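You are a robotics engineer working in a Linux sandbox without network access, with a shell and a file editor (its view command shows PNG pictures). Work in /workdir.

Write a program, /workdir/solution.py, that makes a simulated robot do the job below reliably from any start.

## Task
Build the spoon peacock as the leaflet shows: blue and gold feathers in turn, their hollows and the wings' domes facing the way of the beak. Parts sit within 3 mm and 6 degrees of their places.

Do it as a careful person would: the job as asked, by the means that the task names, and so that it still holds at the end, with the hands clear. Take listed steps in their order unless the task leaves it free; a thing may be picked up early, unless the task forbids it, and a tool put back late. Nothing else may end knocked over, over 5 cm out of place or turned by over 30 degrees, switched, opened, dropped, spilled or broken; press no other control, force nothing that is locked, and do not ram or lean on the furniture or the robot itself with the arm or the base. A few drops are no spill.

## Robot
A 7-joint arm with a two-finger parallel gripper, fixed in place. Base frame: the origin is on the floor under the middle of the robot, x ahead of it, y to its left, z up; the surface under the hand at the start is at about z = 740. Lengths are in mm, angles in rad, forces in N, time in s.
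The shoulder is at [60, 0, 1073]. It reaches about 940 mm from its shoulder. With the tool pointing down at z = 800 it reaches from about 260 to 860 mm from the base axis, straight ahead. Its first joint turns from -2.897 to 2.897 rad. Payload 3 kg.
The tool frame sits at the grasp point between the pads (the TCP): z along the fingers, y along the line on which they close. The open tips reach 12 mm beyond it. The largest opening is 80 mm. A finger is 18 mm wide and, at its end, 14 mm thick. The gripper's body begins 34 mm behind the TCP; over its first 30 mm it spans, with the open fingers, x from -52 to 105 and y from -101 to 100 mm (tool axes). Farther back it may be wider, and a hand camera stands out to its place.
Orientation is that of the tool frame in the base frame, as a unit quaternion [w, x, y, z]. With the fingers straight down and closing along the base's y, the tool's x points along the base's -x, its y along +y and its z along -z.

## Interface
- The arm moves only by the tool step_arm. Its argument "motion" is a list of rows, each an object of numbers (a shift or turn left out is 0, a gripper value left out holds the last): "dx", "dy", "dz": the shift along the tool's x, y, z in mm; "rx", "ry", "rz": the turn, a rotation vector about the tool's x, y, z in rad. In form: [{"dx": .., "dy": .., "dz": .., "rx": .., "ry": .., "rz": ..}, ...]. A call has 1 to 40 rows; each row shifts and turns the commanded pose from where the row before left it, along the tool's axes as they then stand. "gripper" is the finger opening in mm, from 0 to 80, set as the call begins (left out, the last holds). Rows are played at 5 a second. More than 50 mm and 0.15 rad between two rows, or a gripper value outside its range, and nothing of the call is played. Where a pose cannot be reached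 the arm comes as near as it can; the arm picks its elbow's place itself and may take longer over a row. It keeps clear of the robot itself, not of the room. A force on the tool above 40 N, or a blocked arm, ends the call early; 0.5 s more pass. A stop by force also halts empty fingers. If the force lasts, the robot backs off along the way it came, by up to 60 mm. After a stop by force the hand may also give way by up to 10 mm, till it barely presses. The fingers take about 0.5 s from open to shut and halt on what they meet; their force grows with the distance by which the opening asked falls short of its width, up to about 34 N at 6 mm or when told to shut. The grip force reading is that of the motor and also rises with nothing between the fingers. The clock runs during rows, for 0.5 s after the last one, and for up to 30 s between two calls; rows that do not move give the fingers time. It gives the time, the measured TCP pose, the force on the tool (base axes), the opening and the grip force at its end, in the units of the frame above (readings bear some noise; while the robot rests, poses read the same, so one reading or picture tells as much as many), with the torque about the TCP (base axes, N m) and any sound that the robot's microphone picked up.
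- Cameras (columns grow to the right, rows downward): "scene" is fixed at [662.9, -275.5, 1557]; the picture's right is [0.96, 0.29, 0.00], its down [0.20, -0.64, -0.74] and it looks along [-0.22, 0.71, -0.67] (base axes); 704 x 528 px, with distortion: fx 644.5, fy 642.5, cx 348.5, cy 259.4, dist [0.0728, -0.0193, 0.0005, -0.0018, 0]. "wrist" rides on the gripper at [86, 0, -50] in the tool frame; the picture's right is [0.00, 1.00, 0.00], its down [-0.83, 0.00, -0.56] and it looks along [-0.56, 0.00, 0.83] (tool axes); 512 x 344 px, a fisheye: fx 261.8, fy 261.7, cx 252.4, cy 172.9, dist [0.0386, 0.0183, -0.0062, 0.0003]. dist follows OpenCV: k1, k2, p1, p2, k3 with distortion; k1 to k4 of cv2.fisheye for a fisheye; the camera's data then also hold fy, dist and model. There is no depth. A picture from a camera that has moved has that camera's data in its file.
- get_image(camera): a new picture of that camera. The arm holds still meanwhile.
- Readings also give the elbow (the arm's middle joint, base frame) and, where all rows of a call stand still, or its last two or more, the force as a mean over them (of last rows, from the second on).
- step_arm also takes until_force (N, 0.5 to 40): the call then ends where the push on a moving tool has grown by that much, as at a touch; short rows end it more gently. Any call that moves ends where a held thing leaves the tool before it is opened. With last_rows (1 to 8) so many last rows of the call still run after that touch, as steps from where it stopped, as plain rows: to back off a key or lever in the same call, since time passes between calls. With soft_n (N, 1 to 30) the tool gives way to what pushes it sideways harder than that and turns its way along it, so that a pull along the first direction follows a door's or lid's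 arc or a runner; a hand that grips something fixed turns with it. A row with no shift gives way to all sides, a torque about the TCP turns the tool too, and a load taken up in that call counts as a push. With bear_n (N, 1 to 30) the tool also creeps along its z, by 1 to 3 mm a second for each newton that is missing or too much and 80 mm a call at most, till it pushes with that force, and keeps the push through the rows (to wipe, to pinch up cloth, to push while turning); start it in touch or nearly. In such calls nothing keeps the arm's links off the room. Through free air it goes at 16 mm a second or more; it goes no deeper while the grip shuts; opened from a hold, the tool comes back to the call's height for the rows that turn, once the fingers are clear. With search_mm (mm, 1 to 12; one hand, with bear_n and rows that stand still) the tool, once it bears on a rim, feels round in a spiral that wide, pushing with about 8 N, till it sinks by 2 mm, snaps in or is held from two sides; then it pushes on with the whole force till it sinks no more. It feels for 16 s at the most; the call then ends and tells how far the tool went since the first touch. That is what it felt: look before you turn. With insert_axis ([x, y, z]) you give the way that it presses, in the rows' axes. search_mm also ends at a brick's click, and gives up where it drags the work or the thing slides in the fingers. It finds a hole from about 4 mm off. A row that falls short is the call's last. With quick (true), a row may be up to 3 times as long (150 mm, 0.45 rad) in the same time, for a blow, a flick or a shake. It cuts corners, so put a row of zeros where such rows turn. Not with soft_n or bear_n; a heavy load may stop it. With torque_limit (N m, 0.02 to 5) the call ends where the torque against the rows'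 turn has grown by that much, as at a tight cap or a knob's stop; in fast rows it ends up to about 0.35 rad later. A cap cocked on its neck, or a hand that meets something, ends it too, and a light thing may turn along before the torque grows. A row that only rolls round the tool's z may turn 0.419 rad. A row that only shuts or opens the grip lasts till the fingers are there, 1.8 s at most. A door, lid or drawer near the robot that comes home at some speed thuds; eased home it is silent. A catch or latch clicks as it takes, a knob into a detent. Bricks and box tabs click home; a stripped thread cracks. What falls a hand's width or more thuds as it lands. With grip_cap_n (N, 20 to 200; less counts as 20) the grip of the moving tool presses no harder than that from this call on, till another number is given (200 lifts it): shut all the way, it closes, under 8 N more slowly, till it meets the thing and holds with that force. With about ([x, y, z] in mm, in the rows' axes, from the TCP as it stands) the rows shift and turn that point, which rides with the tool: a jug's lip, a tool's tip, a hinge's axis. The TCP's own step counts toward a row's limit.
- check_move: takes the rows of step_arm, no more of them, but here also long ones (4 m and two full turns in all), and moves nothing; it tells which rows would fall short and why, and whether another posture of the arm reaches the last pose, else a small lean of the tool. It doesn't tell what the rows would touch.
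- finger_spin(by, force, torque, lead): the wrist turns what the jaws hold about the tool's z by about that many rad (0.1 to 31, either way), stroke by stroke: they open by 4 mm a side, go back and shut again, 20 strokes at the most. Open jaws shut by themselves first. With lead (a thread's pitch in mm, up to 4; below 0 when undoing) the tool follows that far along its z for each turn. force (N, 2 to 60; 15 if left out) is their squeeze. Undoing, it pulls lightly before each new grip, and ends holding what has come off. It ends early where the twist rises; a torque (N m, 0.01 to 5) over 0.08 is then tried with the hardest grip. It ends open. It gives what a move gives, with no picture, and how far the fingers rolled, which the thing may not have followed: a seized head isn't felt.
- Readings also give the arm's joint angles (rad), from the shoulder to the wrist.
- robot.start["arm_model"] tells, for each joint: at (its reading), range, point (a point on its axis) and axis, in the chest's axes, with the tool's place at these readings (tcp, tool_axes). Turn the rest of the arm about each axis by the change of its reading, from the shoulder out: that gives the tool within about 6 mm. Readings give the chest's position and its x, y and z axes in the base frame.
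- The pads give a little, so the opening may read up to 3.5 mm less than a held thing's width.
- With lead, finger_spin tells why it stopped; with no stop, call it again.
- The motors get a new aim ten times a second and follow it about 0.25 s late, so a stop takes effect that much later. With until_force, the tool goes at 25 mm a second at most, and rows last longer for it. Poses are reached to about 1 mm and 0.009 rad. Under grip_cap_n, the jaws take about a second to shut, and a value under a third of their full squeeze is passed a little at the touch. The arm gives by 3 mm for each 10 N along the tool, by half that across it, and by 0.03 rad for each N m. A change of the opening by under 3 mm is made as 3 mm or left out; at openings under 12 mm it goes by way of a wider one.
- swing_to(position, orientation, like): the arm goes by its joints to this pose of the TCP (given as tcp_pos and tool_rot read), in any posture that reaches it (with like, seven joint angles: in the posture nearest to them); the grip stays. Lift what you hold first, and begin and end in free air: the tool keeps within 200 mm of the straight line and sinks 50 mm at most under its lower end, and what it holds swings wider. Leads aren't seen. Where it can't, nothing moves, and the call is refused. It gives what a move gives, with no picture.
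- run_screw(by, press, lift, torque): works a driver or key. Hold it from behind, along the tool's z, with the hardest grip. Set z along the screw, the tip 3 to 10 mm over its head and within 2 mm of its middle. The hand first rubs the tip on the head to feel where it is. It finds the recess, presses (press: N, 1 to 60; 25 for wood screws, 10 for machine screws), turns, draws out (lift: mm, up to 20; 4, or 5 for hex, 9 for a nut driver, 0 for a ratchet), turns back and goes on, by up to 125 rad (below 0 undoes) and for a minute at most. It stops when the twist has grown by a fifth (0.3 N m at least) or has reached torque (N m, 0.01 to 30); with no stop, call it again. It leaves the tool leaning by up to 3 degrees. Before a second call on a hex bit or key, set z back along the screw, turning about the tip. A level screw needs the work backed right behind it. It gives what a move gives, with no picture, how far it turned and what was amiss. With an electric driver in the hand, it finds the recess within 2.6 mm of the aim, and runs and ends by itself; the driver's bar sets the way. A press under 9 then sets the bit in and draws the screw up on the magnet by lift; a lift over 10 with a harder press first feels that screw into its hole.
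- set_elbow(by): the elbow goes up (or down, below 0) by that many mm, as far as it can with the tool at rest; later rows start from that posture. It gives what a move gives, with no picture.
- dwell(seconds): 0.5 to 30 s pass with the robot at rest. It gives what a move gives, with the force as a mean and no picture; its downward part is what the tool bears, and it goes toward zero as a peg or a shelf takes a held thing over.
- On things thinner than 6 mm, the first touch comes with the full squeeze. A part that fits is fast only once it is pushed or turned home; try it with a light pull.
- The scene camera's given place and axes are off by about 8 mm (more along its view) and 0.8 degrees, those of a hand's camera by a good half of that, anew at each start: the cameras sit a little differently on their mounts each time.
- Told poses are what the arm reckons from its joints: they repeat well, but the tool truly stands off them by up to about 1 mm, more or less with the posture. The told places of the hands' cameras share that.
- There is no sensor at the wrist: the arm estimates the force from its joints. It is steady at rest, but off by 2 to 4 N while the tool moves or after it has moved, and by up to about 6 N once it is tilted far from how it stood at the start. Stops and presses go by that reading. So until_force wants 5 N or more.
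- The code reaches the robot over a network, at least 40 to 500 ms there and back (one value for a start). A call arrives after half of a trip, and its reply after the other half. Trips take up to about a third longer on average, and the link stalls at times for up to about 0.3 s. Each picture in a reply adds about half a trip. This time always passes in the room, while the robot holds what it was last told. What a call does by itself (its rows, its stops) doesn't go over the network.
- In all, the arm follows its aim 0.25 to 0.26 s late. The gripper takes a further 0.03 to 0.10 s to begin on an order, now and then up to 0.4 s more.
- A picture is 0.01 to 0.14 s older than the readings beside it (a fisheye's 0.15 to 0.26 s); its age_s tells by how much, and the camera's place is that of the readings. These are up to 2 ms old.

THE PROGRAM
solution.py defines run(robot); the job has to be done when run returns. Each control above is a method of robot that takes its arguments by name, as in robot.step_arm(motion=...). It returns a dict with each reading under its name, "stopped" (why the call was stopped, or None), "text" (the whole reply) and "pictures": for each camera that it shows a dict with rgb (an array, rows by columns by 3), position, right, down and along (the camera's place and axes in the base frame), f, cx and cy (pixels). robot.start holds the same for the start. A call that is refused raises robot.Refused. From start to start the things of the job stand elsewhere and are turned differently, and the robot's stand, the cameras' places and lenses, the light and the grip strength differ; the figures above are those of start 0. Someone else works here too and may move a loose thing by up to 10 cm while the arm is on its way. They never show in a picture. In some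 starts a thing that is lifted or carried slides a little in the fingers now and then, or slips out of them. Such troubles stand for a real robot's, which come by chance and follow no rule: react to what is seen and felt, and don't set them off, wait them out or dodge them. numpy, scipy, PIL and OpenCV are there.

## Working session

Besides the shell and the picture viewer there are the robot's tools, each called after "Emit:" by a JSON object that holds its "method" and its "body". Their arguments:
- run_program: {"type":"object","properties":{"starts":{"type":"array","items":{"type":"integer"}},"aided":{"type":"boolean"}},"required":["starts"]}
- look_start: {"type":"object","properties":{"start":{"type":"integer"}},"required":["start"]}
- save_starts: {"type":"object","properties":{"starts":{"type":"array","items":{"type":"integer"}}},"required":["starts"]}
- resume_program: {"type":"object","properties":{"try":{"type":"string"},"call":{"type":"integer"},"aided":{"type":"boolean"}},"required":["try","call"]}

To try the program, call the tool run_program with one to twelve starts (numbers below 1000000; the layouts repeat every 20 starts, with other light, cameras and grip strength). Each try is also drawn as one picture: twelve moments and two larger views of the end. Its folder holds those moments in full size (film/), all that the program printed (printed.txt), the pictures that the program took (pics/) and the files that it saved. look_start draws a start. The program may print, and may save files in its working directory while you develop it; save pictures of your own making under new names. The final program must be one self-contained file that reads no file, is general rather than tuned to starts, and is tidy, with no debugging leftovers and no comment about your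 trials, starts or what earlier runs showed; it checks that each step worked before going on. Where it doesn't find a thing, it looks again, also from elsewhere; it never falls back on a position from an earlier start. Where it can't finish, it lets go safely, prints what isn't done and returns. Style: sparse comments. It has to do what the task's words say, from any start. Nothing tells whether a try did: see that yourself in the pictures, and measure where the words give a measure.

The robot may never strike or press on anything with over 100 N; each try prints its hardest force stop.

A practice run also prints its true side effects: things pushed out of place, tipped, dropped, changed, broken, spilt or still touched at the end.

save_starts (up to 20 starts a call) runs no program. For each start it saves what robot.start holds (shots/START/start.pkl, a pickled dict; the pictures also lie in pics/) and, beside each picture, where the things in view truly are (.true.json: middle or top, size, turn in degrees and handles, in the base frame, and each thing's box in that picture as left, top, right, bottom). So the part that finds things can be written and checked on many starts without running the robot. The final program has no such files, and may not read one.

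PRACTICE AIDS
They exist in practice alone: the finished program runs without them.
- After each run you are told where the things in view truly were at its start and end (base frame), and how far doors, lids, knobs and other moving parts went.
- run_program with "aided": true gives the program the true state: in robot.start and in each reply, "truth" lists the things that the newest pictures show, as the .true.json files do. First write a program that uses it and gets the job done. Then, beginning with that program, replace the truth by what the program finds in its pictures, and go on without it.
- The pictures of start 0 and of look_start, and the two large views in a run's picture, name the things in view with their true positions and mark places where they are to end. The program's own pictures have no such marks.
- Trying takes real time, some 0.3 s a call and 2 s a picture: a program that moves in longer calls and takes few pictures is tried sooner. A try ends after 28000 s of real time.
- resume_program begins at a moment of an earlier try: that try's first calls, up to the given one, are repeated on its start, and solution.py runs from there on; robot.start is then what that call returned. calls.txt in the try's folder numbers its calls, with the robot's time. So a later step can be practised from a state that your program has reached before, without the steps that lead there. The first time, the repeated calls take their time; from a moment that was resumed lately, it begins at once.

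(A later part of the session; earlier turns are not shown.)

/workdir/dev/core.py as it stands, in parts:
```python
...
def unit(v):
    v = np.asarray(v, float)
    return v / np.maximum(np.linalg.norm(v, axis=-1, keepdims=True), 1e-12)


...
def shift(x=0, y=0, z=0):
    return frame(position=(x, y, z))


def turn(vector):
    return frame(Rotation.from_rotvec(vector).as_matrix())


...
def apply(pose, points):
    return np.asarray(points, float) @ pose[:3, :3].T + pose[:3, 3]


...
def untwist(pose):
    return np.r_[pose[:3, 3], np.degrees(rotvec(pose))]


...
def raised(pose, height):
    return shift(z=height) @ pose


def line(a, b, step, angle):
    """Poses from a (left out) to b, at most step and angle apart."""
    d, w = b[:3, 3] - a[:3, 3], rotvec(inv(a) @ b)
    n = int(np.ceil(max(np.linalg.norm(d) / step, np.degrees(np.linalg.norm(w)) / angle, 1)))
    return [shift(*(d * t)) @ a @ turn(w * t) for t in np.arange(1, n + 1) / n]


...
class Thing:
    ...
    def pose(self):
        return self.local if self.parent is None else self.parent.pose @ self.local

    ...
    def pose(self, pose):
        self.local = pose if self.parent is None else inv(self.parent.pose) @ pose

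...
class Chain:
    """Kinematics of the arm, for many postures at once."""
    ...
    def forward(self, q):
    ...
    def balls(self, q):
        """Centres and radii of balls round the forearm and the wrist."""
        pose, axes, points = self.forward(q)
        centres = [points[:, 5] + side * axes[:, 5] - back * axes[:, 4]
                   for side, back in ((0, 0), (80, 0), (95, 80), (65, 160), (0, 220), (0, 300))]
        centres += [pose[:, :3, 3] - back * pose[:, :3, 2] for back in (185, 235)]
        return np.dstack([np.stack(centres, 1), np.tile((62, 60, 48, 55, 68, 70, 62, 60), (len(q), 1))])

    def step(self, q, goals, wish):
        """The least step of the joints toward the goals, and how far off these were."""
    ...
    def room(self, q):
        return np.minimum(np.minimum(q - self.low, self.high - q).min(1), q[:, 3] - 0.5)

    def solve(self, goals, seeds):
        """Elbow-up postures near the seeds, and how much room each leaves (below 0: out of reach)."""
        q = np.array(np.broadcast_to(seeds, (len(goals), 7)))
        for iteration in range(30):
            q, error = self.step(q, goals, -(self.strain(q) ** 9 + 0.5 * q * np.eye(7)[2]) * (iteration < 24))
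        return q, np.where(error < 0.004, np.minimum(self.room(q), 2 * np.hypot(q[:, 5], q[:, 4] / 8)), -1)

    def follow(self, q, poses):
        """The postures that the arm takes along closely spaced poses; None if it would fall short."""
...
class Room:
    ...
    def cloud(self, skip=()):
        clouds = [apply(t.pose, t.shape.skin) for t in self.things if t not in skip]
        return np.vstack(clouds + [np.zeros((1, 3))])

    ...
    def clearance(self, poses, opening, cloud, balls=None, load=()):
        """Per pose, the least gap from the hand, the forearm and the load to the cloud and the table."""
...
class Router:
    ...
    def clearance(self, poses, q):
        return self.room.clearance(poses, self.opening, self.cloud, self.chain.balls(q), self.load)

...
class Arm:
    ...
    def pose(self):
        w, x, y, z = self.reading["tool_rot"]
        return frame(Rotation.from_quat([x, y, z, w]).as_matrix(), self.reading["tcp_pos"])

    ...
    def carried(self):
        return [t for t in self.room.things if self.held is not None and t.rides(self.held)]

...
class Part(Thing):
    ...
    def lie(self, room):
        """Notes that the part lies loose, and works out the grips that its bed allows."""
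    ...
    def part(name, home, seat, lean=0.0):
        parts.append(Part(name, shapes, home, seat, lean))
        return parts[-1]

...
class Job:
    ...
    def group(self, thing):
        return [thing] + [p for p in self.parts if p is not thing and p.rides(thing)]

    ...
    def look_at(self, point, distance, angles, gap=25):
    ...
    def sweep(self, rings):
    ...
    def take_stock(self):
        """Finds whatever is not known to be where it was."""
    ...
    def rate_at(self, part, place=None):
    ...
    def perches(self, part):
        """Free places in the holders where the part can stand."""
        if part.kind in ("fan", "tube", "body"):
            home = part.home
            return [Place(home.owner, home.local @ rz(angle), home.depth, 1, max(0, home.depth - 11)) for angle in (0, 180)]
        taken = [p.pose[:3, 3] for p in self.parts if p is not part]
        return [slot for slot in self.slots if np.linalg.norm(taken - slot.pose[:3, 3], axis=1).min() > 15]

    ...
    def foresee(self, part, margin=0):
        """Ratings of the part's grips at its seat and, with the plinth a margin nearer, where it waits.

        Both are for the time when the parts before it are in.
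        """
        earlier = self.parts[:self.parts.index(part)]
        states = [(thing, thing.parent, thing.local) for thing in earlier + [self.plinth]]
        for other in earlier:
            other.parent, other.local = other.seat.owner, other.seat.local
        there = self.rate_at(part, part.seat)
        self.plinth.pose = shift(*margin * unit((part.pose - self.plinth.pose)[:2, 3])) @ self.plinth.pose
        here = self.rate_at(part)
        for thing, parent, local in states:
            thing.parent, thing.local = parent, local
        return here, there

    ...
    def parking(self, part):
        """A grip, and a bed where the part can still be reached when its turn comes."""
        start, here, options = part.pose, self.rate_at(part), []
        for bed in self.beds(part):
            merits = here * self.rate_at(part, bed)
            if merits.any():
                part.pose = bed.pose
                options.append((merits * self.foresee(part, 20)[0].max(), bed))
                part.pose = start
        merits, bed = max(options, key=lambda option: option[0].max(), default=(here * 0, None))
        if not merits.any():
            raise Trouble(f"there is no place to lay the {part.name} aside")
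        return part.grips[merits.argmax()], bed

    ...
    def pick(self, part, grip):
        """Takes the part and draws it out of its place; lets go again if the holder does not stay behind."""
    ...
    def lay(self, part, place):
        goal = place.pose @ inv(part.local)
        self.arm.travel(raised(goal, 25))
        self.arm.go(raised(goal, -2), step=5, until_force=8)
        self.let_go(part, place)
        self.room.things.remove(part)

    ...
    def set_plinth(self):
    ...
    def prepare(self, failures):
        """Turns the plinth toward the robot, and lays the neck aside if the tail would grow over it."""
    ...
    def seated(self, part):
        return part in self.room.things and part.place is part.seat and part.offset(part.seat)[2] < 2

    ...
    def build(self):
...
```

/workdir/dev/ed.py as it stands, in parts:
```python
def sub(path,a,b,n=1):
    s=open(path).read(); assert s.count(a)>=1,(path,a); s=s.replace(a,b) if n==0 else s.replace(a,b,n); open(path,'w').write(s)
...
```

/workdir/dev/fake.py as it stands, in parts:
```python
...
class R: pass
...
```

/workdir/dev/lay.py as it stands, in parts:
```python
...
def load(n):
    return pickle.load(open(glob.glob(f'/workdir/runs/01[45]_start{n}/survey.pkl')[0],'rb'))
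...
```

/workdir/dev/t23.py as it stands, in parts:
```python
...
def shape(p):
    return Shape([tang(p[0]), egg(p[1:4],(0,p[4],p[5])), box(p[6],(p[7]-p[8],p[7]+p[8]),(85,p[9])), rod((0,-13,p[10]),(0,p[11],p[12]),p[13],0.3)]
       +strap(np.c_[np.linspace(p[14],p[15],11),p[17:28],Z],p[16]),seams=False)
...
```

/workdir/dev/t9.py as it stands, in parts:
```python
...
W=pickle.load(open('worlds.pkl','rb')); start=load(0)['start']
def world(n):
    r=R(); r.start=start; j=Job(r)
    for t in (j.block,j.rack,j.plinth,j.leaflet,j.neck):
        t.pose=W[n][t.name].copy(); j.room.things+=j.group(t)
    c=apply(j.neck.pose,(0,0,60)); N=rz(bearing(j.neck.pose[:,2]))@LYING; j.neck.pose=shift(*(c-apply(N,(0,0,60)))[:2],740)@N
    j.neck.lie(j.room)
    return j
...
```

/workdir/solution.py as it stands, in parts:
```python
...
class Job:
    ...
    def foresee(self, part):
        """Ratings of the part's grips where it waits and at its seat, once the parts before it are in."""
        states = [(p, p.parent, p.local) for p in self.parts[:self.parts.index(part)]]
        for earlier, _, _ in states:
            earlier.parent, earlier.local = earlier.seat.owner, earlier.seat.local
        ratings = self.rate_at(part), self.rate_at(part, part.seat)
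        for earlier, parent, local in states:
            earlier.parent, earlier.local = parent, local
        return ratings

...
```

```bash
cd /workdir && cat build.py dev/dbg.py dev/run1.py dev/shots.py dev/fake.py dev/t9.py dev/t10.py dev/t10.sh dev/ed.py dev/worlds.py
```

```text
import glob,sys
core=''.join(open(f).read() for f in sorted(glob.glob('/workdir/src/*.py')))
open('/workdir/dev/core.py','w').write(core)
if len(sys.argv)>1:
    extra=''.join('\n\n'+open(f).read() for f in sys.argv[1:] if f!='final')
    open('/workdir/solution.py','w').write(core+extra)
import pickle, time, traceback, zlib
np.set_printoptions(precision=1,suppress=True,linewidth=220)
def rig(robot):
    j=Job(robot); a=j.arm; log=open('log.txt','w'); out=open('shots.pkl','wb'); st=dict(n=0,calls=0,truth=[],t0=time.time())
    pickle.dump(robot.start,out)
    def say(*x): print(f"{a.reading['time']:6.1f} c{st['calls']}",*x,file=log,flush=True)
    j.say=say; j.st=st
    for name in ('step_arm','get_image','set_elbow','dwell','swing_to'):
        def mk(f,name):
            def g(**k):
                r=f(**k); st['calls']+=1
                if r.get('truth'): st['truth']=r['truth']
                if name=='step_arm':
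                    odd=[l for l in r['text'].split('\n') if 'sound' in l or 'heard' in l or 'out of reach' in l]
                    if r['stopped'] or odd: say('   !',r['stopped'],str(odd)[:200],'F',r['force'],'open',r['opening'])
                return r
            return g
        setattr(robot,name,mk(getattr(robot,name),name))
    look=j.eye.look
    def look2():
        p=look(); p.n=st['n']; st['n']+=1
        pickle.dump(dict(data=p.lens,tool=p.tool,opening=p.opening,truth=st['truth'],mount=j.eye.mount,read={k:v for k,v in a.reading.items() if k!='pictures'},calls=st['calls'],
            things=[(t.name,t.pose,t.rides(a)) for t in j.room.things]),out); out.flush(); return p
    j.eye.look=look2
    fit=j.eye.fit
    def fit2(pictures,slacks,*x,**k):
        b={t:t.local for t in slacks}; r=fit(pictures,slacks,*x,**k)
        if len(pictures)<5 and not st.get('mute'): say('   fit',[getattr(p,'n','c') for p in pictures],*[f'{t.name} {s:.2f} {untwist(inv(b[t])@t.local)}' for t,s in zip(slacks,r)])
        return r
    j.eye.fit=fit2
    refit=j.refit
    def refit2(P,t,*x,**k):
        r=refit(P,t,*x,**k)
        if a.held is not None and len(P)==1 and isinstance(a.held,Part) and t is a.held.seat.owner: say('     at',a.held.offset(a.held.seat),'F',a.held.seat.pose[:3,:3].T@a.force)
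        return r
    j.refit=refit2
    def truth(t):
        c=apply(t.pose,(t.shape.corners.min(0)+t.shape.corners.max(0))/2); T=[x for x in st['truth'] if t.name in x['name']]
        if not T: return ''
        x=min(T,key=lambda x:np.linalg.norm(c-x['centre'])); return f"truth {apply(inv(j.plinth.pose),x['centre'])} off {t.pose[:3,:3].T@(x['centre']-c)} tilt {x['tilt']} vs {np.degrees(np.arccos(t.pose[2,2].clip(-1,1))):.1f}"
    j.truth=truth
    def wrap(o,name,after=None):
        f=getattr(o,name)
        def g(*x,**k):
            say(name,*[getattr(v,'name','') for v in x]); r=f(*x,**k)
            if after: after(r,*x)
            return r
        setattr(o,name,g)
    def state(p): return dict(parts=[(q.name,getattr(q.parent,'name',None),q.local) for q in j.parts])
    wrap(j,'survey'); wrap(j,'calibrate'); wrap(j,'find',lambda r,t,*x:say('  ',untwist(t.pose),truth(t)))
    wrap(j,'lay'); wrap(j,'press'); wrap(j,'withdraw')
    wrap(j,'set_plinth',lambda r:say('  ',untwist(j.plinth.pose)))
    wrap(j,'plan',lambda r,p:say('   grip',p.grips.index(r[0]),'to',getattr(r[1].owner,'name',None),untwist(r[1].local)))
    wrap(j,'take',lambda r,t,g:say('   open',a.opening,'err',untwist(t.local@g.pose),'q',np.array(a.reading['joint angles']),'F',a.force))
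    wrap(j,'inspect',lambda r,p:say('  ',truth(p),'open',a.opening,'vs grip',untwist(p.local@st['grip'].pose)))
    creep=a.creep
    def creep2(goals,point=(0,0,0),**k):
        go=a.go; tr=[]
        def go2(g,**kk):
            r=go(g,**kk); G=goals[min(len(tr),len(goals)-1)]; tr.append(G[:3,:3].T@(apply(G,point)-apply(a.pose,point))); return r
        a.go=go2
        try: r=creep(goals,point,**k)
        finally: del a.go
        say('   creep',*tr); return r
    a.creep=creep2
    def muted(name):
        f=getattr(j,name)
        def g(*x):
            st['mute']=1
            try: r=f(*x)
            finally: st['mute']=0
            say('   ',name,np.round(r,2)); return r
        setattr(j,name,g)
    muted('study'); muted('fit_held')
    travel=a.travel
    def travel2(goal):
        try: travel(goal)
        except Trouble as e:
            pickle.dump(dict(goal=goal,aim=a.aim,read={k:v for k,v in a.reading.items() if k!='pictures'},mount=j.eye.mount,things=[(t.name,t.pose,t.rides(a)) for t in j.room.things]),open(f"route{st['calls']}.pkl",'wb')); raise
        e=untwist(inv(a.aim)@a.pose)
        if np.linalg.norm(e[:3])>1.2: say('   drift',e)
    a.travel=travel2
    attempt=j.attempt
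    def attempt2(step,*x):
        def step2(*x):
            try: step(*x)
            except Trouble as e: say('TROUBLE',type(e).__name__,e,[f.name for f in traceback.extract_tb(e.__traceback__) if f.name not in('g','step2')],a.pose[:3,3]); raise
        return attempt(step2,*x)
    j.attempt=attempt2
    take=j.take
    def take2(t,g): st['grip']=g; return take(t,g)
    j.take=take2
    wrap(j,'insert',lambda r,p,pl,m:say('  ',untwist(inv(pl.pose)@p.pose),'q',np.array(a.reading['joint angles']),'F',a.force))
    wrap(j,'study',lambda r,t:say('  ',t.offset(t.place) if getattr(t,'place',None) else '',truth(t)))
    return j
def guarded(j,f):
    try: f()
    except Exception as e:
        j.say(traceback.format_exc()); print(traceback.format_exc()[-350:])
    print('seated',sum(j.seated(p) for p in j.parts),'real',round(time.time()-j.st['t0']),'pictures',j.st['n'])
def run(robot):
    j=rig(robot); a=j.arm; find=j.find
    def find2(part,pictures):
        try: find(part,pictures)
        except Trouble as e:
            j.say('NOT FOUND',part.name,e,[x for x in j.st['truth'] if part.name in x['name']])
            if part.kind in ('fan','body','neck'): raise ValueError('lost')
            part.stand(part.seat); j.room.things.append(part); raise Trouble('skipped')
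    j.find=find2
    guarded(j,j.build)
from fake import *
import glob
class Run:
    def __init__(s,n):
        d=glob.glob(f'/workdir/runs/{n}*')[0]; f=open(d+'/shots.pkl','rb'); s.start=pickle.load(f); s.shots=[]
        while True:
            try: s.shots.append(pickle.load(f))
            except EOFError: break
        s.room,s.arm,s.eye=setup(s.start)
    def pic(s,k):
        p=s.shots[k]; P=Picture(p['data'],p['tool'],p['opening']); P.n=k; return P
    def scene(s,k):
        p=s.shots[k]; s.arm.reading=p['read']; s.eye.mount=p['mount']; s.room.things[:]=[]
        for n,P,held in p['things']:
            t=Thing(n,S[n.split()[-1]],None,P)
            if held: t.rest_on(s.arm); s.held=t
            s.room.things.append(t)
    def get(s,n,at=None):
        at=s.arm.pose[:3,3] if at is None else at
        return min([t for t in s.room.things if n in t.name],key=lambda t:np.linalg.norm(apply(t.pose,t.shape.corners.mean(0))-at))
def crop(eye,p,things,centre,half=45,k=4,gain=1.3):
    im=draw(eye,p,things,k,gain); u,v=(p.project(apply(inv(p.tool@eye.mount),centre))*k).astype(int)
    im=cv2.copyMakeBorder(im,*[half*k*2]*4,cv2.BORDER_CONSTANT); u+=half*k*2; v+=half*k*2
    return im[v-half*k:v+half*k,u-half*k:u+half*k]
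def comp(r,k,n=3):
    d=dict(r.shots[k]['data']); d['rgb']=np.max([r.shots[k+i]['data']['rgb'] for i in range(n)],axis=0); return Picture(d,r.shots[k]['tool'],r.shots[k]['opening'])
def restore(r,k):
    """Job with the things as they were believed to be at picture k."""
    rb=R(); rb.start=r.start; j=Job(rb); p=r.shots[k]; j.arm.reading=p['read']; j.arm.aim=j.arm.pose; j.eye.mount=p['mount']; j.eye.doubt=0
    pool=[j.block,j.rack,j.plinth,j.leaflet]+list(j.parts)
    for n,P,held in p['things']:
        t=next(t for t in pool if t.name==n); pool.remove(t); t.parent=None; t.local=P; j.room.things.append(t)
        if held: t.rest_on(j.arm); j.arm.held=t
    for t in j.parts:
        if t.parent is None and t.place is not None and t in j.room.things:
            for pl in [q.seat for q in j.parts if q.kind==t.kind]+j.slots+[t.place]:
                if np.linalg.norm((pl.pose-t.pose)[:3,3])<5 and pl.pose[:3,0]@t.pose[:3,0]>0: t.place=pl; t.rest_on(pl.owner); t.rest=t.local; break
    return j
from lay import *
import time
np.set_printoptions(precision=2,suppress=True,linewidth=200)
S=make_shapes()
LYING=shift(z=4)@RESTS['neck'][0]
class R: pass
def setup(start):
    r=R(); r.start=start; room=Room(740.); arm=Arm(r,room); eye=Eye(r,arm,room); return room,arm,eye
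def furnish():
    T={}
    def add(n,shape,parent=None,local=EYE): T[n]=Thing(n,S[shape],T.get(parent),local)
    for n in ('block','rack','plinth','leaflet','neck'): add(n,n)
    add('fan','fan','block',shift(45,70,50)); add('body','body','block',shift(-65,50,20)); add('crest','crest','block',shift(30,-70,4)@rx(1.5))
    for k,x in enumerate((20,70)): add(f'tube{k}','tube','block',shift(x,5,20))
    for k,x in enumerate((-75,-20)): add(f'wing{k}','wing','block',shift(x,-70,4)@rx(2.5))
    for k,x in enumerate((-50,0,50)): add(f'gold{k}','feather','rack',shift(x,-40.4,4)@rx(-3.15))
    for k,x in enumerate((-75,-25,25,75)): add(f'blue{k}','feather','rack',shift(x,39.6,4)@rx(-3.15))
    return T
def true_poses(truth):
    g=lambda n:[t for t in truth if t['name']==n]
    out={}
    if g('peacock plinth'): t=g('peacock plinth')[0]; out['plinth']=shift(*t['centre'][:2],740)@rz(t['yaw'])
    if len(g('leg tube'))==2:
        out['block']=shift(*np.mean([t['centre'][:2] for t in g('leg tube')],0),740)@rz(g('peacock body')[0]['yaw'])@shift(-45,-5)
    if len(g('blue feather'))==4:
        out['rack']=shift(*np.mean([t['centre'][:2] for t in g('blue feather')],0),740)@rz(g('blue feather')[0]['yaw'])@shift(0,-45)
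    if g('peacock neck'): t=g('peacock neck')[0]; out['neck']=shift(*t['centre'])@rz(t['yaw'])
    return out
def draw(eye,p,things,k=2,gain=1.):
    im=cv2.resize(np.clip(p.rgb[...,::-1]*gain,0,255).astype(np.uint8),None,fx=k,fy=k,interpolation=cv2.INTER_CUBIC)
    for t in things:
        s=Sighting(eye,p,t)
        for u,v in (s.pixels+.5)*k: im[int(v),int(u)]=(0,255,0)
    return im
def sheet(ims,cols,path):
    ims=list(ims)
    while len(ims)%cols: ims.append(np.zeros_like(ims[0]))
    cv2.imwrite(path,np.vstack([np.hstack(ims[k:k+cols]) for k in range(0,len(ims),cols)]))
def label(im,t):
    im=np.ascontiguousarray(im); cv2.putText(im,str(t),(3,14),0,0.45,(0,255,255),1,cv2.LINE_AA); return im
def lookat(start):
    c=start['pictures']['scene']; return c['position']+c['along']*(740-c['position'][2])/c['along'][2]
from fake import *
W=pickle.load(open('worlds.pkl','rb')); start=load(0)['start']
def world(n):
    r=R(); r.start=start; j=Job(r)
    for t in (j.block,j.rack,j.plinth,j.leaflet,j.neck):
        t.pose=W[n][t.name].copy(); j.room.things+=j.group(t)
    c=apply(j.neck.pose,(0,0,60)); N=rz(bearing(j.neck.pose[:,2]))@LYING; j.neck.pose=shift(*(c-apply(N,(0,0,60)))[:2],740)@N
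    j.neck.lie(j.room)
    return j
if __name__=='__main__':
  j=world(12); j.plinth.pose=shift(560,-100,740)@rz(-100); j.neck.pose=shift(-100,0,0)@j.neck.pose
  for p in j.parts:
    print(p.name,j.rate_at(p),j.rate_at(p,p.seat)); p.parent,p.local=p.seat.owner,p.seat.local
from t9 import *
import collections
for n in (range(20) if len(sys.argv)<2 else map(int,sys.argv[1:])):
    j=world(n); t0=time.time(); row=f'{n:2d} '
    for run in (slice(1, 4), slice(4, 8)): j.parts[run] = sorted(j.parts[run], key=lambda p: np.linalg.norm((p.pose - j.plinth.pose)[:2, 3]))
    try:
        p0=j.plinth.pose; plan=j.plinth_plan()
        if plan: j.plinth.pose=plan[1][-1]
        P=j.plinth.pose; row+=f'mv{np.linalg.norm((P-p0)[:2,3]):3.0f} r{np.hypot(*P[:2,3]):.0f} {(bearing(P[:,1])-bearing(P[:,3])+180)%360-180:3.0f} {time.time()-t0:.0f}s|'
        def move(p,g,pl):
            global row
            k=p.grips.index(g); v=min(j.rate_at(p)[k],j.rate_at(p,pl)[k])
            if v<.35 or p.kind=='neck': row+=f' {p.kind[:2]}{k}:{v*10:.0f}'+('' if pl is p.seat else f'>{pl.owner.name[0] if pl.depth else pl.owner.name[0].upper() if pl.owner else "T"}')
            p.parent,p.local,p.place=pl.owner,pl.local,(pl if pl.depth else None)
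            if not pl.depth: p.pose=j.room.settled(p.shape,p.pose,0); p.lie(j.room)
        if j.foresee(j.neck)[0].max()<.15: move(j.neck,*j.parking(j.neck))
        for p in j.parts:
            while p.place is not p.seat: move(p,*j.plan(p))
    except Trouble as e: row+=' !! '+str(e)
    print(row,f'{time.time()-t0:.0f}s',flush=True)
cd /workdir; python build.py; cd dev; (timeout 550 python t10.py 0 1 2 3 4 5 6 7 8 9 >a.txt & timeout 550 python t10.py 10 11 12 13 14 15 16 17 18 19 > b.txt; wait); cat a.txt b.txt
def sub(path,a,b,n=1):
    s=open(path).read(); assert s.count(a)>=1,(path,a); s=s.replace(a,b) if n==0 else s.replace(a,b,n); open(path,'w').write(s)
def between(path,a,b,new):
    s=open(path).read(); i=s.index(a); j=s.index(b,i) if b else len(s); open(path,'w').write(s[:i]+new+s[j:])
A,B,C,D,E,F,G,H,I=['/workdir/src/'+n+'.py' for n in 'a_geometry b_shapes c_arm d_eye e_survey f_parts g_job h_plan i_handle'.split()]
from fake import *
W={}
for n in ALL:
    d=load(n); r=R(); r.start=d['start']; j=Job(r); eye=j.eye
    P=[Picture(s['data'],s['tool'],s['opening']) for s in d['shots']]
    tp={}
    for s in d['shots']+[d['start']]: tp={**true_poses(s['truth']),**tp}
    for t in (j.block,j.rack,j.plinth): t.pose=tp[t.name]; j.room.things+=j.group(t)
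    eye.fit(P,{t:level(1,.5,.2) for t in (j.block,j.rack,j.plinth)},False,1.,8)
    c=j.finder.sheet(P)
    j.choose(P,j.leaflet,c,2); tp['leaflet']=j.leaflet.pose
    ctr=tp['neck'][:3,3]; N=rz(bearing(tp['neck'][:,0])+70)@LYING; N=shift(*(ctr-apply(N,(0,-11.7,51)))[:2],740)@N
    j.neck.pose=N; j.room.things.append(j.neck); s=eye.fit(P,{j.neck:j.slack(j.neck,4)}); tp['neck']=j.neck.pose
    W[n%20]=tp; print(n,round(eye.score(P,[j.leaflet]),2),np.round(s,2),untwist(inv(c[0][1])@j.leaflet.pose).round(),untwist(tp['leaflet'])[[0,1,5]].round())
pickle.dump(W,open('worlds.pkl','wb'))
```

View /workdir/start0/pics/000_scene.png

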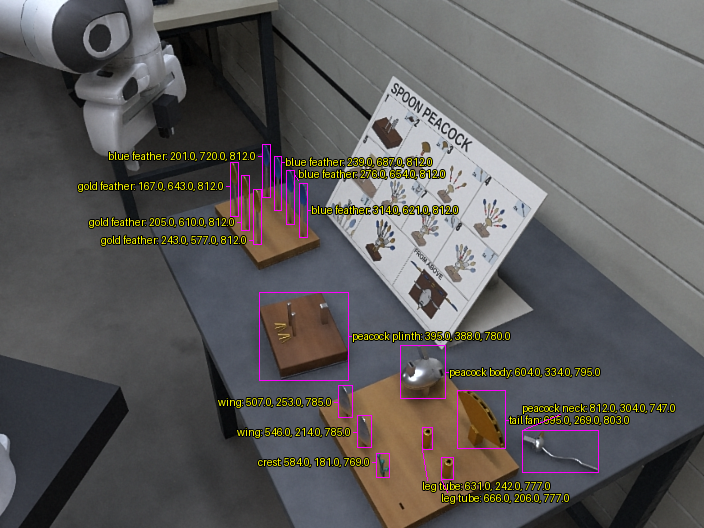

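```bash
cd /workdir && cat dev/lay.py && cat > dev/sim.py <<'E'
"""Offline kinematic stand-in: perfect eye, min-norm arm."""
from t9 import *
import traceback, collections
class Fake:
    def __init__(s):
        s.start=start; s.chain=Chain(start); s.q=np.array(start['joint angles']); s.open=80.; s.t=0.; s.width=0; s.calls=0
        s.cmd=s.chain.forward(s.q[None])[0][0]; s.short=0; s.gap=(99,''); s.job=None
    def read(s,text=''):
        P=s.cmd; x,y,z,w=Rotation.from_matrix(P[:3,:3]).as_quat()
        return {'time':s.t,'tcp_pos':P[:3,3].tolist(),'tool_rot':[w,x,y,z],'force':[0,0,0],'opening':s.open,'joint angles':s.q.tolist(),'stopped':None,'text':text}
    def step_arm(s,motion,gripper=None,until_force=None):
        s.calls+=1; s.t+=0.8+0.2*len(motion); assert 1<=len(motion)<=40
        if gripper is not None: assert 0<=gripper<=80; s.open=max(gripper,s.width if gripper==0 else 0)
        a=s.job.arm; cloud=s.job.room.cloud(a.carried()); load=a.load()
        for r in motion:
            d=np.array([r[k] for k in ('dx','dy','dz')]); w=np.array([r[k] for k in ('rx','ry','rz')])
            assert np.linalg.norm(d)<=50 and np.linalg.norm(w)<=0.15,(d,w)
            goal=s.cmd@shift(*d)@turn(w); L=line(s.cmd,goal,10,3); q=s.chain.follow(s.q,np.array(L+[goal]))
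            if q is None or np.linalg.norm((s.chain.forward(q[-1:])[0][0]-goal)[:3,3])>3:
                s.short+=1; s.log('SHORT',s.q); return s.read('out of reach')
            s.q,s.cmd=q[-1],goal
            if s.watch:
                g=s.job.room.clearance([goal],s.open,cloud,s.chain.balls(q[-1:]),load)[0]
                if g<s.gap[0]: s.gap=(g,s.doing)
        return s.read()
    def set_elbow(s,by):
        s.calls+=1; s.t+=1; s.q=s.chain.solve(s.cmd[None],s.q)[0][0]; return s.read()
def make(n,verbose=False):
    w=world(n); rb=Fake(); rb.start=dict(start,**{k:v for k,v in rb.read().items()}); j=Job(rb); rb.job=j; rb.watch=False; rb.doing=''; j.rb=rb
    j.row=[]; rb.log=lambda *x:(j.row.append(x[0]),verbose and print(*x))
    j.true={}; j.looks=0
    def look(): j.looks+=1; p=R(); p.rgb=start['pictures']['wrist']['rgb']; p.lens=start['pictures']['wrist']; return p
    j.eye.look=look; j.eye.fit=lambda P,sl,*a,**k:[0.9]*len(sl)
    def survey():
        j.surveys+=1; j.sweep(((520,-24,(-45,-15,15,45)),(700,-10,(-32,0,32))))
        if j.plinth not in j.room.things:
            for t,u in zip((j.block,j.rack,j.plinth,j.leaflet),(w.block,w.rack,w.plinth,w.leaflet)): t.pose=u.pose; j.room.things+=j.group(t)
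            j.neck.pose=w.neck.pose
        return []
    j.survey=survey
    def find(part,pictures):
        part.pose=j.true.pop(part,part.pose); j.look_at(apply(part.pose,part.shape.middle),200,((0,-30),(50,-10),(-50,-10))); part.lie(j.room); j.room.things.append(part)
    j.find=find
    take=j.take
    def take2(t,g):
        rb.width=g.width-.5; rb.doing=t.name; j.row.append(t.name.split()[-1][:2]+(str(t.grips.index(g)) if hasattr(t,'grips') else '')); take(t,g)
    j.take=take2
    travel=j.arm.travel
    def travel2(g):
        rb.watch=True
        try: travel(g)
        finally: rb.watch=False
    j.arm.travel=travel2
    lg=j.let_go
    def let_go(p,pl):
        if pl is not p.seat: j.row[-1]+='>'+(pl.owner.name[0] if pl.owner else 'T')
        lg(p,pl)
    j.let_go=let_go
    attempt=j.attempt
    def attempt2(step,*x):
        def step2(*x):
            try: step(*x)
            except Trouble as e:
                j.row.append('!'+str(e)[:22]+'@'+[f.name for f in traceback.extract_tb(e.__traceback__) if f.name not in('g','step2','travel','travel2','find','__init__')][-1]+'!'); raise
        return attempt(step2,*x)
    j.attempt=attempt2
    return j
if __name__=='__main__':
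    import io,contextlib
    for n in map(int,sys.argv[1:]):
        j=make(n); t0=time.time()
        with contextlib.redirect_stdout(io.StringIO()): j.build()
        P=j.plinth.pose
        print(n,'seated',sum(j.seated(p) for p in j.parts),f'r{np.hypot(*P[:2,3]):.0f} mv{np.linalg.norm((P-W[n]["plinth"])[:2,3]):.0f} t{j.rb.t:.0f} c{j.rb.calls} p{j.looks} cpu{time.time()-t0:.0f} gap {j.rb.gap[0]:.1f} {j.rb.gap[1]} |',*j.row,flush=True)
E
python build.py; cd dev; timeout 500 python sim.py 0
```

```text
import sys; sys.path.insert(0,'/workdir/dev')
from core import *
import pickle,glob
def load(n):
    return pickle.load(open(glob.glob(f'/workdir/runs/01[45]_start{n}/survey.pkl')[0],'rb'))
ALL=list(range(10))+list(range(30,40))
def truths(d):
    out={}
    for s in d['shots']+[dict(truth=d['start']['truth'])]:
        for t in s['truth']:
            out.setdefault(t['name'],{})[tuple(t['centre'])]=t
    return {k:list(v.values()) for k,v in out.items()}
if __name__=='__main__':
  for n in ALL:
    d=load(n); T=truths(d); row=f'{n:2d}'
    for k in ('peacock plinth','parts block','feather block','leaflet','peacock neck'):
        if k in T:
            t=T[k][0]; c=t['centre']; az=bearing(c)
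            row+=f" | {k.split()[-1][:4]} r{np.hypot(c[0],c[1]):4.0f} az{az:4.0f} rel{(t['yaw']+90-az+180)%360-180:5.0f}"
        else: row+=' | --'
    print(row)
0 seated 15 r568 mv20 t724 c315 p168 cpu22 gap 3.7 body | pl fa0 fe0 fe0 fe0 fe0 fe0 fe0 fe0 tu3 tu3 bo0 wi0 wi2 ne7>b ne0 cr0
```

```bash
cd /workdir && cat > dev/all.sh <<'E'
cd /workdir; python build.py; cd dev; export OMP_NUM_THREADS=1 OPENBLAS_NUM_THREADS=1
(timeout 560 python $1 0 2 4 6 8 10 12 14 16 18 >a.txt 2>&1 & timeout 560 python $1 1 3 5 7 9 11 13 15 17 19 > b.txt 2>&1; wait); cat a.txt b.txt
E
bash dev/all.sh sim.py
```

```text
0 seated 15 r568 mv20 t724 c315 p168 cpu22 gap 3.7 body | pl fa0 fe0 fe0 fe0 fe0 fe0 fe0 fe0 tu3 tu3 bo0 wi0 wi2 ne7>b ne0 cr0
2 seated 15 r587 mv40 t711 c314 p164 cpu24 gap 3.3 tube | pl fa0 fe0 fe0 fe0 fe0 fe0 fe0 fe0 tu1 tu4 bo2 wi2 wi0 ne7>b ne4 cr0
4 seated 15 r690 mv0 t698 c315 p168 cpu19 gap 8.1 tube | pl fa0 fe0 fe0 fe0 fe0 fe0 fe0 fe2 tu1 tu1 bo0 wi2 wi1 ne7>r ne1 cr0
6 seated 15 r698 mv0 t699 c317 p168 cpu20 gap 11.2 tube | pl fa0 fe0 fe0 fe0 fe0 fe0 fe0 fe2 tu0 tu6 bo0 wi0 wi0 ne6>r ne1 cr0
8 seated 10 r739 mv20 t522 c224 p121 cpu23 gap 3.5 blue feather | pl fa0 fe0 fe0 fe0 fe0 fe0 fe1 !a pose is out of reach@insert! !a pose is out of reach@insert! !a pose is out of reach@insert!>b fe3 fe0 tu3 tu3 !no grip suits the body@plan! !no grip suits the body@plan! !no grip suits the body@plan! !no grip suits the body@plan! !no grip suits the body@plan! !no grip suits the body@plan! !no grip suits the body@plan! !no grip suits the body@plan! !no grip suits the body@plan! !no grip suits the body@plan! !no grip suits the body@plan! !no grip suits the body@plan! !no grip suits the body@plan! !no grip suits the body@plan! !no grip suits the body@plan! !no grip suits the body@plan!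 !no grip suits the body@plan! !no grip suits the body@plan! !no grip suits the body@plan! !no grip suits the body@plan!
10 seated 15 r550 mv57 t776 c338 p177 cpu33 gap 11.2 tube | pl fa0 fe0 fe0 fe0 fe0 fe0 fe0 fe0 tu5 tu6 bo2 wi1 wi4>r wi0 ne6>r ne1 cr4
12 seated 15 r479 mv85 t757 c335 p170 cpu40 gap 9.0 blue feather | pl fa0 fe0 fe0 fe0 fe0 fe1 fe0 fe0 tu0 tu0 bo2 wi2 wi0 ne15>T ne7>r ne3 cr0
14 seated 15 r588 mv45 t760 c334 p177 cpu31 gap 8.1 tube | pl fa0 fe0 fe0 fe0 fe0 fe0 fe0 fe2 tu0 tu1 bo0 wi0 wi3>r wi2 ne7>b ne0 cr0
16 seated 10 r699 mv40 t493 c204 p112 cpu16 gap 8.9 blue feather | pl fa3 fe0 fe0 fe0 fe1 fe0 fe4 fe0 tu3 tu3 !no grip suits the body@plan! !no grip suits the body@plan! !no grip suits the body@plan! !no grip suits the body@plan! !no grip suits the body@plan! !no grip suits the body@plan! !no grip suits the body@plan! !no grip suits the body@plan! !no grip suits the body@plan! !no grip suits the body@plan! !no grip suits the body@plan! !no grip suits the body@plan! !no grip suits the body@plan! !no grip suits the body@plan! !no grip suits the body@plan! !no grip suits the body@plan! !no grip suits the body@plan! !no grip suits the body@plan! !no grip suits the body@plan! !no grip suits the body@plan!
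18 seated 15 r557 mv72 t781 c336 p177 cpu28 gap 5.5 body | pl fa0 fe0 fe0 fe0 fe0 fe0 fe0 fe0 tu3 tu3 bo0 wi4>r wi0 wi2 ne6>r ne3 cr0
1 seated 15 r579 mv0 t747 c328 p171 cpu26 gap 11.0 neck | pl fa0 fe4 fe4 fe0 fe4 fe0 fe0 fe0 tu3 tu3 bo2 wi0 wi0 ne10>T ne7>r ne1 cr0
3 seated 15 r628 mv0 t763 c332 p173 cpu28 gap 8.0 blue feather | pl ne7>T fa0 fe0 fe0 fe0 fe2 fe0 fe0 fe0 tu1 tu3 bo2 wi0 wi2 ne6>r ne1 cr3
5 seated 15 r598 mv0 t718 c316 p168 cpu22 gap 8.0 tube | pl fa0 fe0 fe4 fe0 fe0 fe0 fe4 fe0 tu1 tu1 bo2 wi0 wi0 ne20>r ne3 cr0
7 seated 15 r657 mv45 t741 c317 p168 cpu24 gap 8.0 tube | pl fa4 fe0 fe0 fe0 fe0 fe0 fe0 fe0 tu1 tu6 bo0 wi0 wi1 ne6>r ne1 cr0
9 seated 15 r634 mv0 t702 c305 p166 cpu31 gap 8.0 tube | fa0 fe2 fe2 fe5 fe0 fe0 fe2 fe4 tu0 tu1 bo0 wi0 wi0 ne7>b ne0 cr0
11 seated 15 r596 mv0 t709 c317 p168 cpu22 gap 8.0 tube | pl fa0 fe0 fe0 fe0 fe0 fe0 fe0 fe0 tu1 tu1 bo2 wi0 wi0 ne6>r ne1 cr0
13 seated 15 r564 mv40 t737 c318 p168 cpu25 gap 8.0 tube | pl fa0 fe0 fe0 fe0 fe0 fe0 fe0 fe0 tu1 tu1 bo2 wi0 wi0 ne7>b ne4 cr0
15 seated 13 r583 mv28 t622 c273 p144 cpu24 gap 8.0 tube | pl ne5>T fa1 fe0 fe0 fe0 fe0 fe0 fe0 fe0 tu0 tu1 bo0 wi0 wi0 !no grip suits the neck@plan! !no grip suits the neck@plan! !no grip suits the neck@plan! !no grip suits the neck@plan! !no grip suits the neck@plan! !no grip suits the neck@plan! !no grip suits the neck@plan! !no grip suits the neck@plan! !no grip suits the neck@plan! !no grip suits the neck@plan! !no grip suits the neck@plan! !no grip suits the neck@plan! !no grip suits the neck@plan! !no grip suits the neck@plan! !no grip suits the neck@plan! !no grip suits the neck@plan! !no grip suits the neck@plan! !no grip suits the neck@plan! !no grip suits the neck@plan! !no grip suits the neck@plan!
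17 seated 15 r692 mv0 t761 c335 p173 cpu30 gap 8.0 tube | pl ne10>T fa0 fe0 fe0 fe0 fe0 fe0 fe0 fe2 tu1 tu1 bo0 wi2 wi0 ne6>r ne1 cr0
19 seated 15 r646 mv28 t708 c316 p168 cpu23 gap 5.4 body | pl fa0 fe0 fe0 fe0 fe0 fe0 fe0 fe0 tu1 tu3 bo2 wi0 wi2 ne6>r ne1 cr0
```

```bash
cd /workdir/dev && cat > t36.py <<'E'
from sim import *
import io,contextlib
for n,k in ((8,10),(16,10),(15,13)):
    j=make(n); 
    with contextlib.redirect_stdout(io.StringIO()): j.build()
    p=j.parts[k]; print(n,p.name,untwist(p.pose),untwist(j.plinth.pose),'block',untwist(j.block.pose),'rack',untwist(j.rack.pose))
    print(' here',j.rate_at(p),'\n seat',j.rate_at(p,p.seat))
    for pl in j.perches(p): print(' perch',untwist(pl.local),j.rate_at(p,pl))
E
python t36.py
```

```text
8 body [727.74 310.43 760.     0.     0.   -53.  ] [618.   405.89 740.     0.     0.   -48.72] block [726.93 228.43 740.     0.     0.   -53.  ] rack [375.47 522.34 740.     0.     0.   -73.  ]
 here [0. 0. 0.] 
 seat [1.   0.34 0.89]
 perch [-65.  50.  20.   0.   0.   0.] [0. 0. 0.]
 perch [-65.  50.  20.   0.   0. 180.] [0. 0. 0.]
16 body [733.33 336.2  760.     0.     0.   -39.  ] [542.03 441.06 740.     0.     0.   -42.86] block [752.38 256.43 740.     0.     0.   -39.  ] rack [399.42 655.83 740.     0.     0.   -23.  ]
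 here [0. 0. 0.] 
 seat [1.   0.   0.89]
 perch [-65.  50.  20.   0.   0.   0.] [0. 0. 0.]
 perch [-65.  50.  20.   0.   0. 180.] [0. 0. 0.]
15 neck [593.05 291.94 742.72  54.99  79.65 -76.33] [486.94 319.98 740.     0.     0.   -80.7 ] block [766.38 151.43 740.     0.     0.   -39.  ] rack [315.53 469.1  740.     0.     0.   -75.  ]
 here [0. 0. 0. 0. 0. 0. 0. 0. 0. 0. 0. 0. 0. 0. 0. 0. 0. 0. 0. 0. 0. 0. 0. 0. 0. 0. 0.] 
 seat [0.77 0.8  0.23 0.73 0.73 0.   0.   0.   0.   0.   0.   0.   0.   0.   0.   0.   0.   0.   0.   0.   0.   0.   0.   0.   0.   0.   0.  ]
 perch [ 80. -70.   4.   0.   0.   0.] [1.   0.89 0.89 0.73 0.   0.   0.   0.48 0.   0.   0.   0.   0.   0.   0.   0.   0.   0.   0.   0.   0.   0.   0.34 0.   0.   0.   0.  ]
 perch [ 80. -70.   4.   0.   0. 180.] [0.   0.   0.   0.   0.73 0.   0.   0.   0.   0.   0.   0.   0.   0.   0.   0.   0.   0.   0.   0.   0.   0.   0.   0.   0.   0.   0.  ]
 perch [-50. -40.   4.   0.   0.   0.] [0.27 0.85 0.   0.73 0.73 0.   0.46 0.46 0.   0.   0.   0.   0.   0.   0.   0.   0.   0.   0.   0.   0.   0.27 0.33 0.   0.   0.   0.  ]
 perch [-50. -40.   4.   0.   0. 180.] [1.   0.89 0.89 0.73 0.73 0.   1.   1.   1.   0.   0.   0.   0.   0.   0.   0.   0.   0.   0.   0.   0.   0.   0.5  0.   0.   0.   0.  ]
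 perch [  0. -40.   4.   0.   0.   0.] [0.   0.75 0.   0.73 0.73 0.   0.48 0.45 0.33 0.   0.   0.   0.   0.   0.   0.   0.   0.   0.   0.   0.   0.3  0.33 0.   0.   0.   0.  ]
 perch [  0. -40.   4.   0.   0. 180.] [1.   0.89 0.89 0.73 0.73 0.   0.95 0.99 0.98 0.   0.   0.   0.   0.   0.   0.   0.   0.   0.   0.   0.   0.57 0.67 0.   0.   0.   0.  ]
 perch [ 50. -40.   4.   0.   0.   0.] [0.   0.65 0.   0.73 0.73 0.   0.46 0.4  1.   0.   0.   0.   0.   0.   0.   0.   0.   0.   0.   0.   0.   0.   0.28 0.   0.   0.   0.  ]
 perch [ 50. -40.   4.   0.   0. 180.] [1.   0.89 0.89 0.73 0.73 0.   0.77 0.8  0.9  0.   0.   0.   0.   0.   0.   0.   0.   0.   0.   0.   0.   0.47 0.56 0.64 0.   0.   0.  ]
 perch [-75.  40.   4.   0.   0.   0.] [0.69 0.89 0.   0.73 0.73 0.   0.   0.24 0.   0.   0.   0.   0.   0.   0.   0.   0.   0.   0.   0.   0.   0.   0.15 0.   0.   0.   0.  ]
 perch [-75.  40.   4.   0.   0. 180.] [1.   0.89 0.89 0.73 0.73 0.   1.   1.   0.   0.   0.   0.   0.   0.   0.   0.   0.   0.   0.   0.   0.   0.   0.48 0.   0.   0.   0.  ]
 perch [-25.  40.   4.   0.   0.   0.] [0.5  0.89 0.   0.73 0.73 0.   0.27 0.3  0.   0.   0.   0.   0.   0.   0.   0.   0.   0.   0.   0.   0.   0.16 0.21 0.   0.   0.   0.  ]
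 perch [-25.  40.   4.   0.   0. 180.] [1.   0.89 0.89 0.73 0.73 0.   0.   0.95 0.   0.   0.   0.   0.   0.   0.   0.   0.   0.   0.   0.   0.   0.   0.   0.   0.   0.   0.  ]
 perch [25. 40.  4.  0.  0.  0.] [0.27 0.89 0.   0.73 0.73 0.   0.31 0.3  0.   0.   0.   0.   0.   0.   0.   0.   0.   0.   0.   0.   0.   0.   0.22 0.   0.   0.   0.  ]
 perch [ 25.  40.   4.   0.   0. 180.] [1.   0.89 0.   0.73 0.73 0.   0.   0.   0.   0.   0.   0.   0.   0.   0.   0.   0.   0.   0.   0.   0.   0.   0.   0.   0.   0.   0.  ]
 perch [75. 40.  4.  0.  0.  0.] [0.   0.87 0.   0.73 0.73 0.   0.31 0.26 1.   0.   0.   0.   0.   0.   0.   0.   0.   0.   0.   0.   0.   0.   0.16 0.   0.   0.   0.  ]
 perch [ 75.  40.   4.   0.   0. 180.] [0.   0.   0.   0.73 0.73 0.   0.   0.   0.   0.   0.   0.   0.   0.   0.   0.   0.   0.   0.   0.   0.   0.   0.   0.   0.   0.   0.  ]
 perch [-20. -70.   4.   0.   0.   0.] [1.   0.89 0.89 0.73 0.16 0.   0.   0.   0.   0.   0.   0.   0.   0.   0.   0.   0.   0.   0.   0.   0.   0.   0.   0.   0.   0.   0.  ]
 perch [-20. -70.   4.   0.   0. 180.] [0.2  0.2  0.   0.16 0.73 0.   0.   0.38 0.   0.   0.   0.   0.   0.   0.   0.   0.   0.   0.   0.   0.   0.   0.3  0.   0.   0.   0.  ]
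 perch [-75. -70.   4.   0.   0.   0.] [1.   0.89 0.89 0.73 0.19 0.   0.   0.   0.   0.   0.   0.   0.   0.   0.   0.   0.   0.   0.   0.   0.   0.   0.   0.   0.   0.   0.  ]
 perch [-75. -70.   4.   0.   0. 180.] [0.34 0.29 0.26 0.2  0.73 0.   0.   1.   0.   0.   0.   0.   0.   0.   0.   0.   0.   0.   0.   0.   0.   0.   0.   0.   0.   0.   0.  ]
```

```bash
cd /workdir/dev && cat > t36.py <<'E'
from sim import *
import io,contextlib
for n,k in ((8,10),(16,10),(15,13)):
    j=make(n); j.take_stock(); j.prepare(0)
    p=j.parts[k]; print(n,p.name,untwist(p.pose),untwist(j.plinth.pose))
    for m in (0,3,6,10,15,20,25,30): print(m,j.foresee(p,m)[0].max(),j.foresee(p,m)[1].max())
E
python t36.py
```

```text
8 body [727.74 310.43 760.     0.     0.   -53.  ] [618.   405.89 740.     0.     0.   -48.72]
0 0.0 1.0
3 0.0 1.0
6 0.0 1.0
10 0.0 1.0
15 0.5230556660721106 1.0
20 0.5628012200221959 1.0
25 0.5601015394374471 1.0
30 0.615117472788576 1.0
16 body [733.33 336.2  760.     0.     0.   -39.  ] [542.03 441.06 740.     0.     0.   -42.86]
0 0.0 1.0
3 0.0 1.0
6 0.0 1.0
10 0.0 1.0
15 0.5507841761764709 1.0
20 0.6028224071464664 1.0
25 0.6461519403907241 1.0
30 0.6958498437266687 1.0
15 neck [593.05 291.94 742.72  54.99  79.65 -76.33] [486.94 319.98 740.     0.     0.   -80.7 ]
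0 0.0 0.8032704451346149
3 0.0 0.8032704451346149
6 0.0 0.8032704451346149
10 0.0 0.8032704451346149
15 0.0 0.8032704451346149
20 0.0 0.8032704451346149
25 0.0 0.8032704451346149
30 0.0 0.8032704451346149
```

```bash
cd /workdir && PYTHONPATH=dev python - <<'E'
from ed import *
sub(H,'''        there = self.rate_at(part, part.seat)
        self.plinth.pose = shift(*margin * unit((part.pose - self.plinth.pose)[:2, 3])) @ self.plinth.pose
        here = self.rate_at(part)
''','''        here, there = self.rate_at(part), self.rate_at(part, part.seat)
        self.plinth.pose = shift(*margin * unit((part.pose - self.plinth.pose)[:2, 3])) @ self.plinth.pose
        here = np.minimum(here, self.rate_at(part))
''')
sub(H,'''        """Ratings of the part's grips at its seat and, with the plinth a margin nearer, where it waits.

        Both are for the time when the parts before it are in.
''','''        """Ratings of the part's grips where it waits and at its seat, once the parts before it are in.

        The first also hold if the plinth should creep nearer by the margin.
''')
sub(H,'''                part.pose = bed.pose
''','''                part.pose = raised(bed.pose, -3)
''')
E
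python build.py; cd dev; cat > t36.py <<'E'
from sim import *
j=make(15); j.take_stock(); j.set_plinth(); p=j.neck
print(untwist(p.pose),j.foresee(p,20)[0]); g,bed=j.parking(p); print(untwist(bed.pose))
s=p.pose; p.pose=raised(bed.pose,-3); print(j.foresee(p,20)[0]); p.pose=s
j.pick(p,g); j.lay(p,bed); print(untwist(p.pose)); j.take_stock(); print(j.foresee(p,20)[0])
E
python t36.py; python sim.py 8 16 15
```

```text
[572.9  258.97 744.   -62.09  69.03  58.86] [0. 0. 0. 0. 0. 0. 0. 0. 0. 0. 0.]
[593.69 292.   746.98  60.76  73.18 -69.39]
[0.   0.   0.   0.   0.   0.   0.52 0.   0.   0.   0.  ]
[593.05 291.94 742.72  54.99  79.65 -76.33]
[0. 0. 0. 0. 0. 0. 0. 0. 0. 0. 0. 0. 0. 0. 0. 0. 0. 0. 0. 0. 0. 0. 0. 0. 0. 0. 0.]
8 seated 15 r734 mv20 t723 c322 p168 cpu41 gap 4.7 body | pl fa0 fe0 fe0 fe0 fe0 fe0 fe1 fe0 tu3 tu3 bo0 wi0 wi0 ne6>r ne1 cr0
16 seated 15 r686 mv45 t761 c331 p177 cpu24 gap 3.5 blue feather | pl fa3 fe0 fe0 fe0 fe1 fe0 fe0>b fe3 fe0 tu3 tu3 bo0 wi0 wi2 ne7>r ne1 cr0
15 seated 13 r583 mv28 t622 c273 p144 cpu27 gap 8.0 tube | pl ne5>T fa1 fe0 fe0 fe0 fe0 fe0 fe0 fe0 tu0 tu1 bo0 wi0 wi0 !no grip suits the neck@plan! !no grip suits the neck@plan! !no grip suits the neck@plan! !no grip suits the neck@plan! !no grip suits the neck@plan! !no grip suits the neck@plan! !no grip suits the neck@plan! !no grip suits the neck@plan! !no grip suits the neck@plan! !no grip suits the neck@plan! !no grip suits the neck@plan! !no grip suits the neck@plan! !no grip suits the neck@plan! !no grip suits the neck@plan! !no grip suits the neck@plan! !no grip suits the neck@plan! !no grip suits the neck@plan! !no grip suits the neck@plan! !no grip suits the neck@plan! !no grip suits the neck@plan!
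```

```bash
cd /workdir/dev; cat > t36.py <<'E'
from sim import *
j=make(15); j.take_stock(); j.set_plinth(); p=j.neck
def show():
    print(p.pose[2],apply(p.pose,p.shape.corners)[:,2].min())
    for g,h in list(zip(p.grips,j.rate_at(p)))[5:]:
        T=p.pose@g.pose; print('  ',g.pose[:3,3],'z',round(T[2,3]-740,1),'lean',np.degrees(np.arccos(-T[2,2])).round(),'x',g.pose[:3,0],round(g.width,1),g.thin,round(h,2),j.room.clearance([T],g.opening,j.room.cloud([p])))
show(); g,bed=j.parking(p)
j.pick(p,g); j.lay(p,bed); j.take_stock(); show()
E
python t36.py
```

```text
[ -1.    -0.08   0.04 744.  ] 739.7176366247352
   [-6.99 -4.   99.31] z 15.6 lean 5.0 x [-0.04  0.   -1.  ] 6.9 False 0.61 [1.7]
   [-10.07  -4.   101.48] z 18.8 lean 46.0 x [-0.75 -0.   -0.66] 6.9 False 0.0 [0.]
   [-6.99 -4.   99.31] z 15.6 lean 5.0 x [0.04 0.   1.  ] 6.9 False 0.24 [1.7]
   [ -9.73  -4.   102.97] z 18.5 lean 25.0 x [-0.38  0.    0.92] 6.9 False 0.0 [0.]
   [-10.29  -4.    99.55] z 18.9 lean 38.0 x [-0.58  0.    0.81] 6.9 False 0.0 [0.]
   [-10.25  -4.    97.41] z 18.8 lean 46.0 x [-0.69  0.    0.73] 6.9 False 0.0 [0.]
[ -0.97  -0.25   0.05 742.72] 738.6897054850291
   [-10.51  -4.    99.49] z 18.4 lean 14.0 x [-0.05  0.   -1.  ] 6.9 True 0.0 [0.]
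   [-13.82  -4.    99.55] z 21.6 lean 40.0 x [-0.65 -0.   -0.76] 6.9 True 0.0 [0.]
   [-13.59  -4.   101.67] z 21.5 lean 48.0 x [-0.75 -0.   -0.66] 6.9 True 0.0 [0.]
   [-10.51  -4.    99.49] z 18.4 lean 14.0 x [0.05 0.   1.  ] 6.9 True 0.0 [0.]
   [-13.24  -4.   103.16] z 21.2 lean 29.0 x [-0.38  0.    0.93] 6.9 True 0.0 [0.]
   [-13.81  -4.    99.74] z 21.6 lean 40.0 x [-0.58 -0.    0.82] 6.9 True 0.0 [0.17]
   [-13.78  -4.    97.61] z 21.5 lean 48.0 x [-0.69 -0.    0.73] 6.9 True 0.0 [0.17]
   [-15.06  -0.    10.7 ] z 17.8 lean 14.0 x [-0.05  0.   -1.  ] 2.0 True 0.32 [0.72]
   [-18.11   0.     7.3 ] z 20.6 lean 29.0 x [-0.46 -0.   -0.89] 2.0 True 0.42 [0.34]
   [-18.36   0.    10.76] z 21.0 lean 40.0 x [-0.65 -0.   -0.76] 2.0 True 0.0 [0.]
   [-15.06  -0.    10.7 ] z 17.8 lean 14.0 x [0.05 0.   1.  ] 2.0 True 0.44 [0.72]
   [-17.78   0.    14.37] z 20.6 lean 29.0 x [-0.38  0.    0.93] 2.0 True 0.0 [0.]
   [-18.35   0.    10.96] z 21.0 lean 40.0 x [-0.58 -0.    0.82] 2.0 True 0.0 [0.]
   [-18.32   0.     8.82] z 20.8 lean 48.0 x [-0.69 -0.    0.73] 2.0 True 0.0 [0.]
   [-14.16   3.65  57.66] z 18.1 lean 14.0 x [-0.05  0.   -1.  ] 3.0 True 0.0 [0.]
   [-17.22   4.24  54.26] z 20.8 lean 29.0 x [-0.46 -0.   -0.89] 1.7 True 0.0 [0.]
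   [-17.47   4.32  57.72] z 21.2 lean 40.0 x [-0.65 -0.   -0.76] 1.5 True 0.0 [0.]
   [-17.23   4.32  59.84] z 21.0 lean 48.0 x [-0.75 -0.   -0.66] 1.5 True 0.0 [0.]
   [-14.16   3.65  57.66] z 18.1 lean 14.0 x [0.05 0.   1.  ] 3.0 True 0.0 [0.]
   [-16.89   4.34  61.33] z 20.8 lean 29.0 x [-0.38  0.    0.93] 1.6 True 0.0 [0.]
   [-17.46   4.37  57.91] z 21.2 lean 40.0 x [-0.58 -0.    0.82] 1.5 True 0.36 [0.71]
   [-17.42   4.37  55.78] z 21.0 lean 48.0 x [-0.69 -0.    0.73] 1.5 True 0.0 [0.]
```

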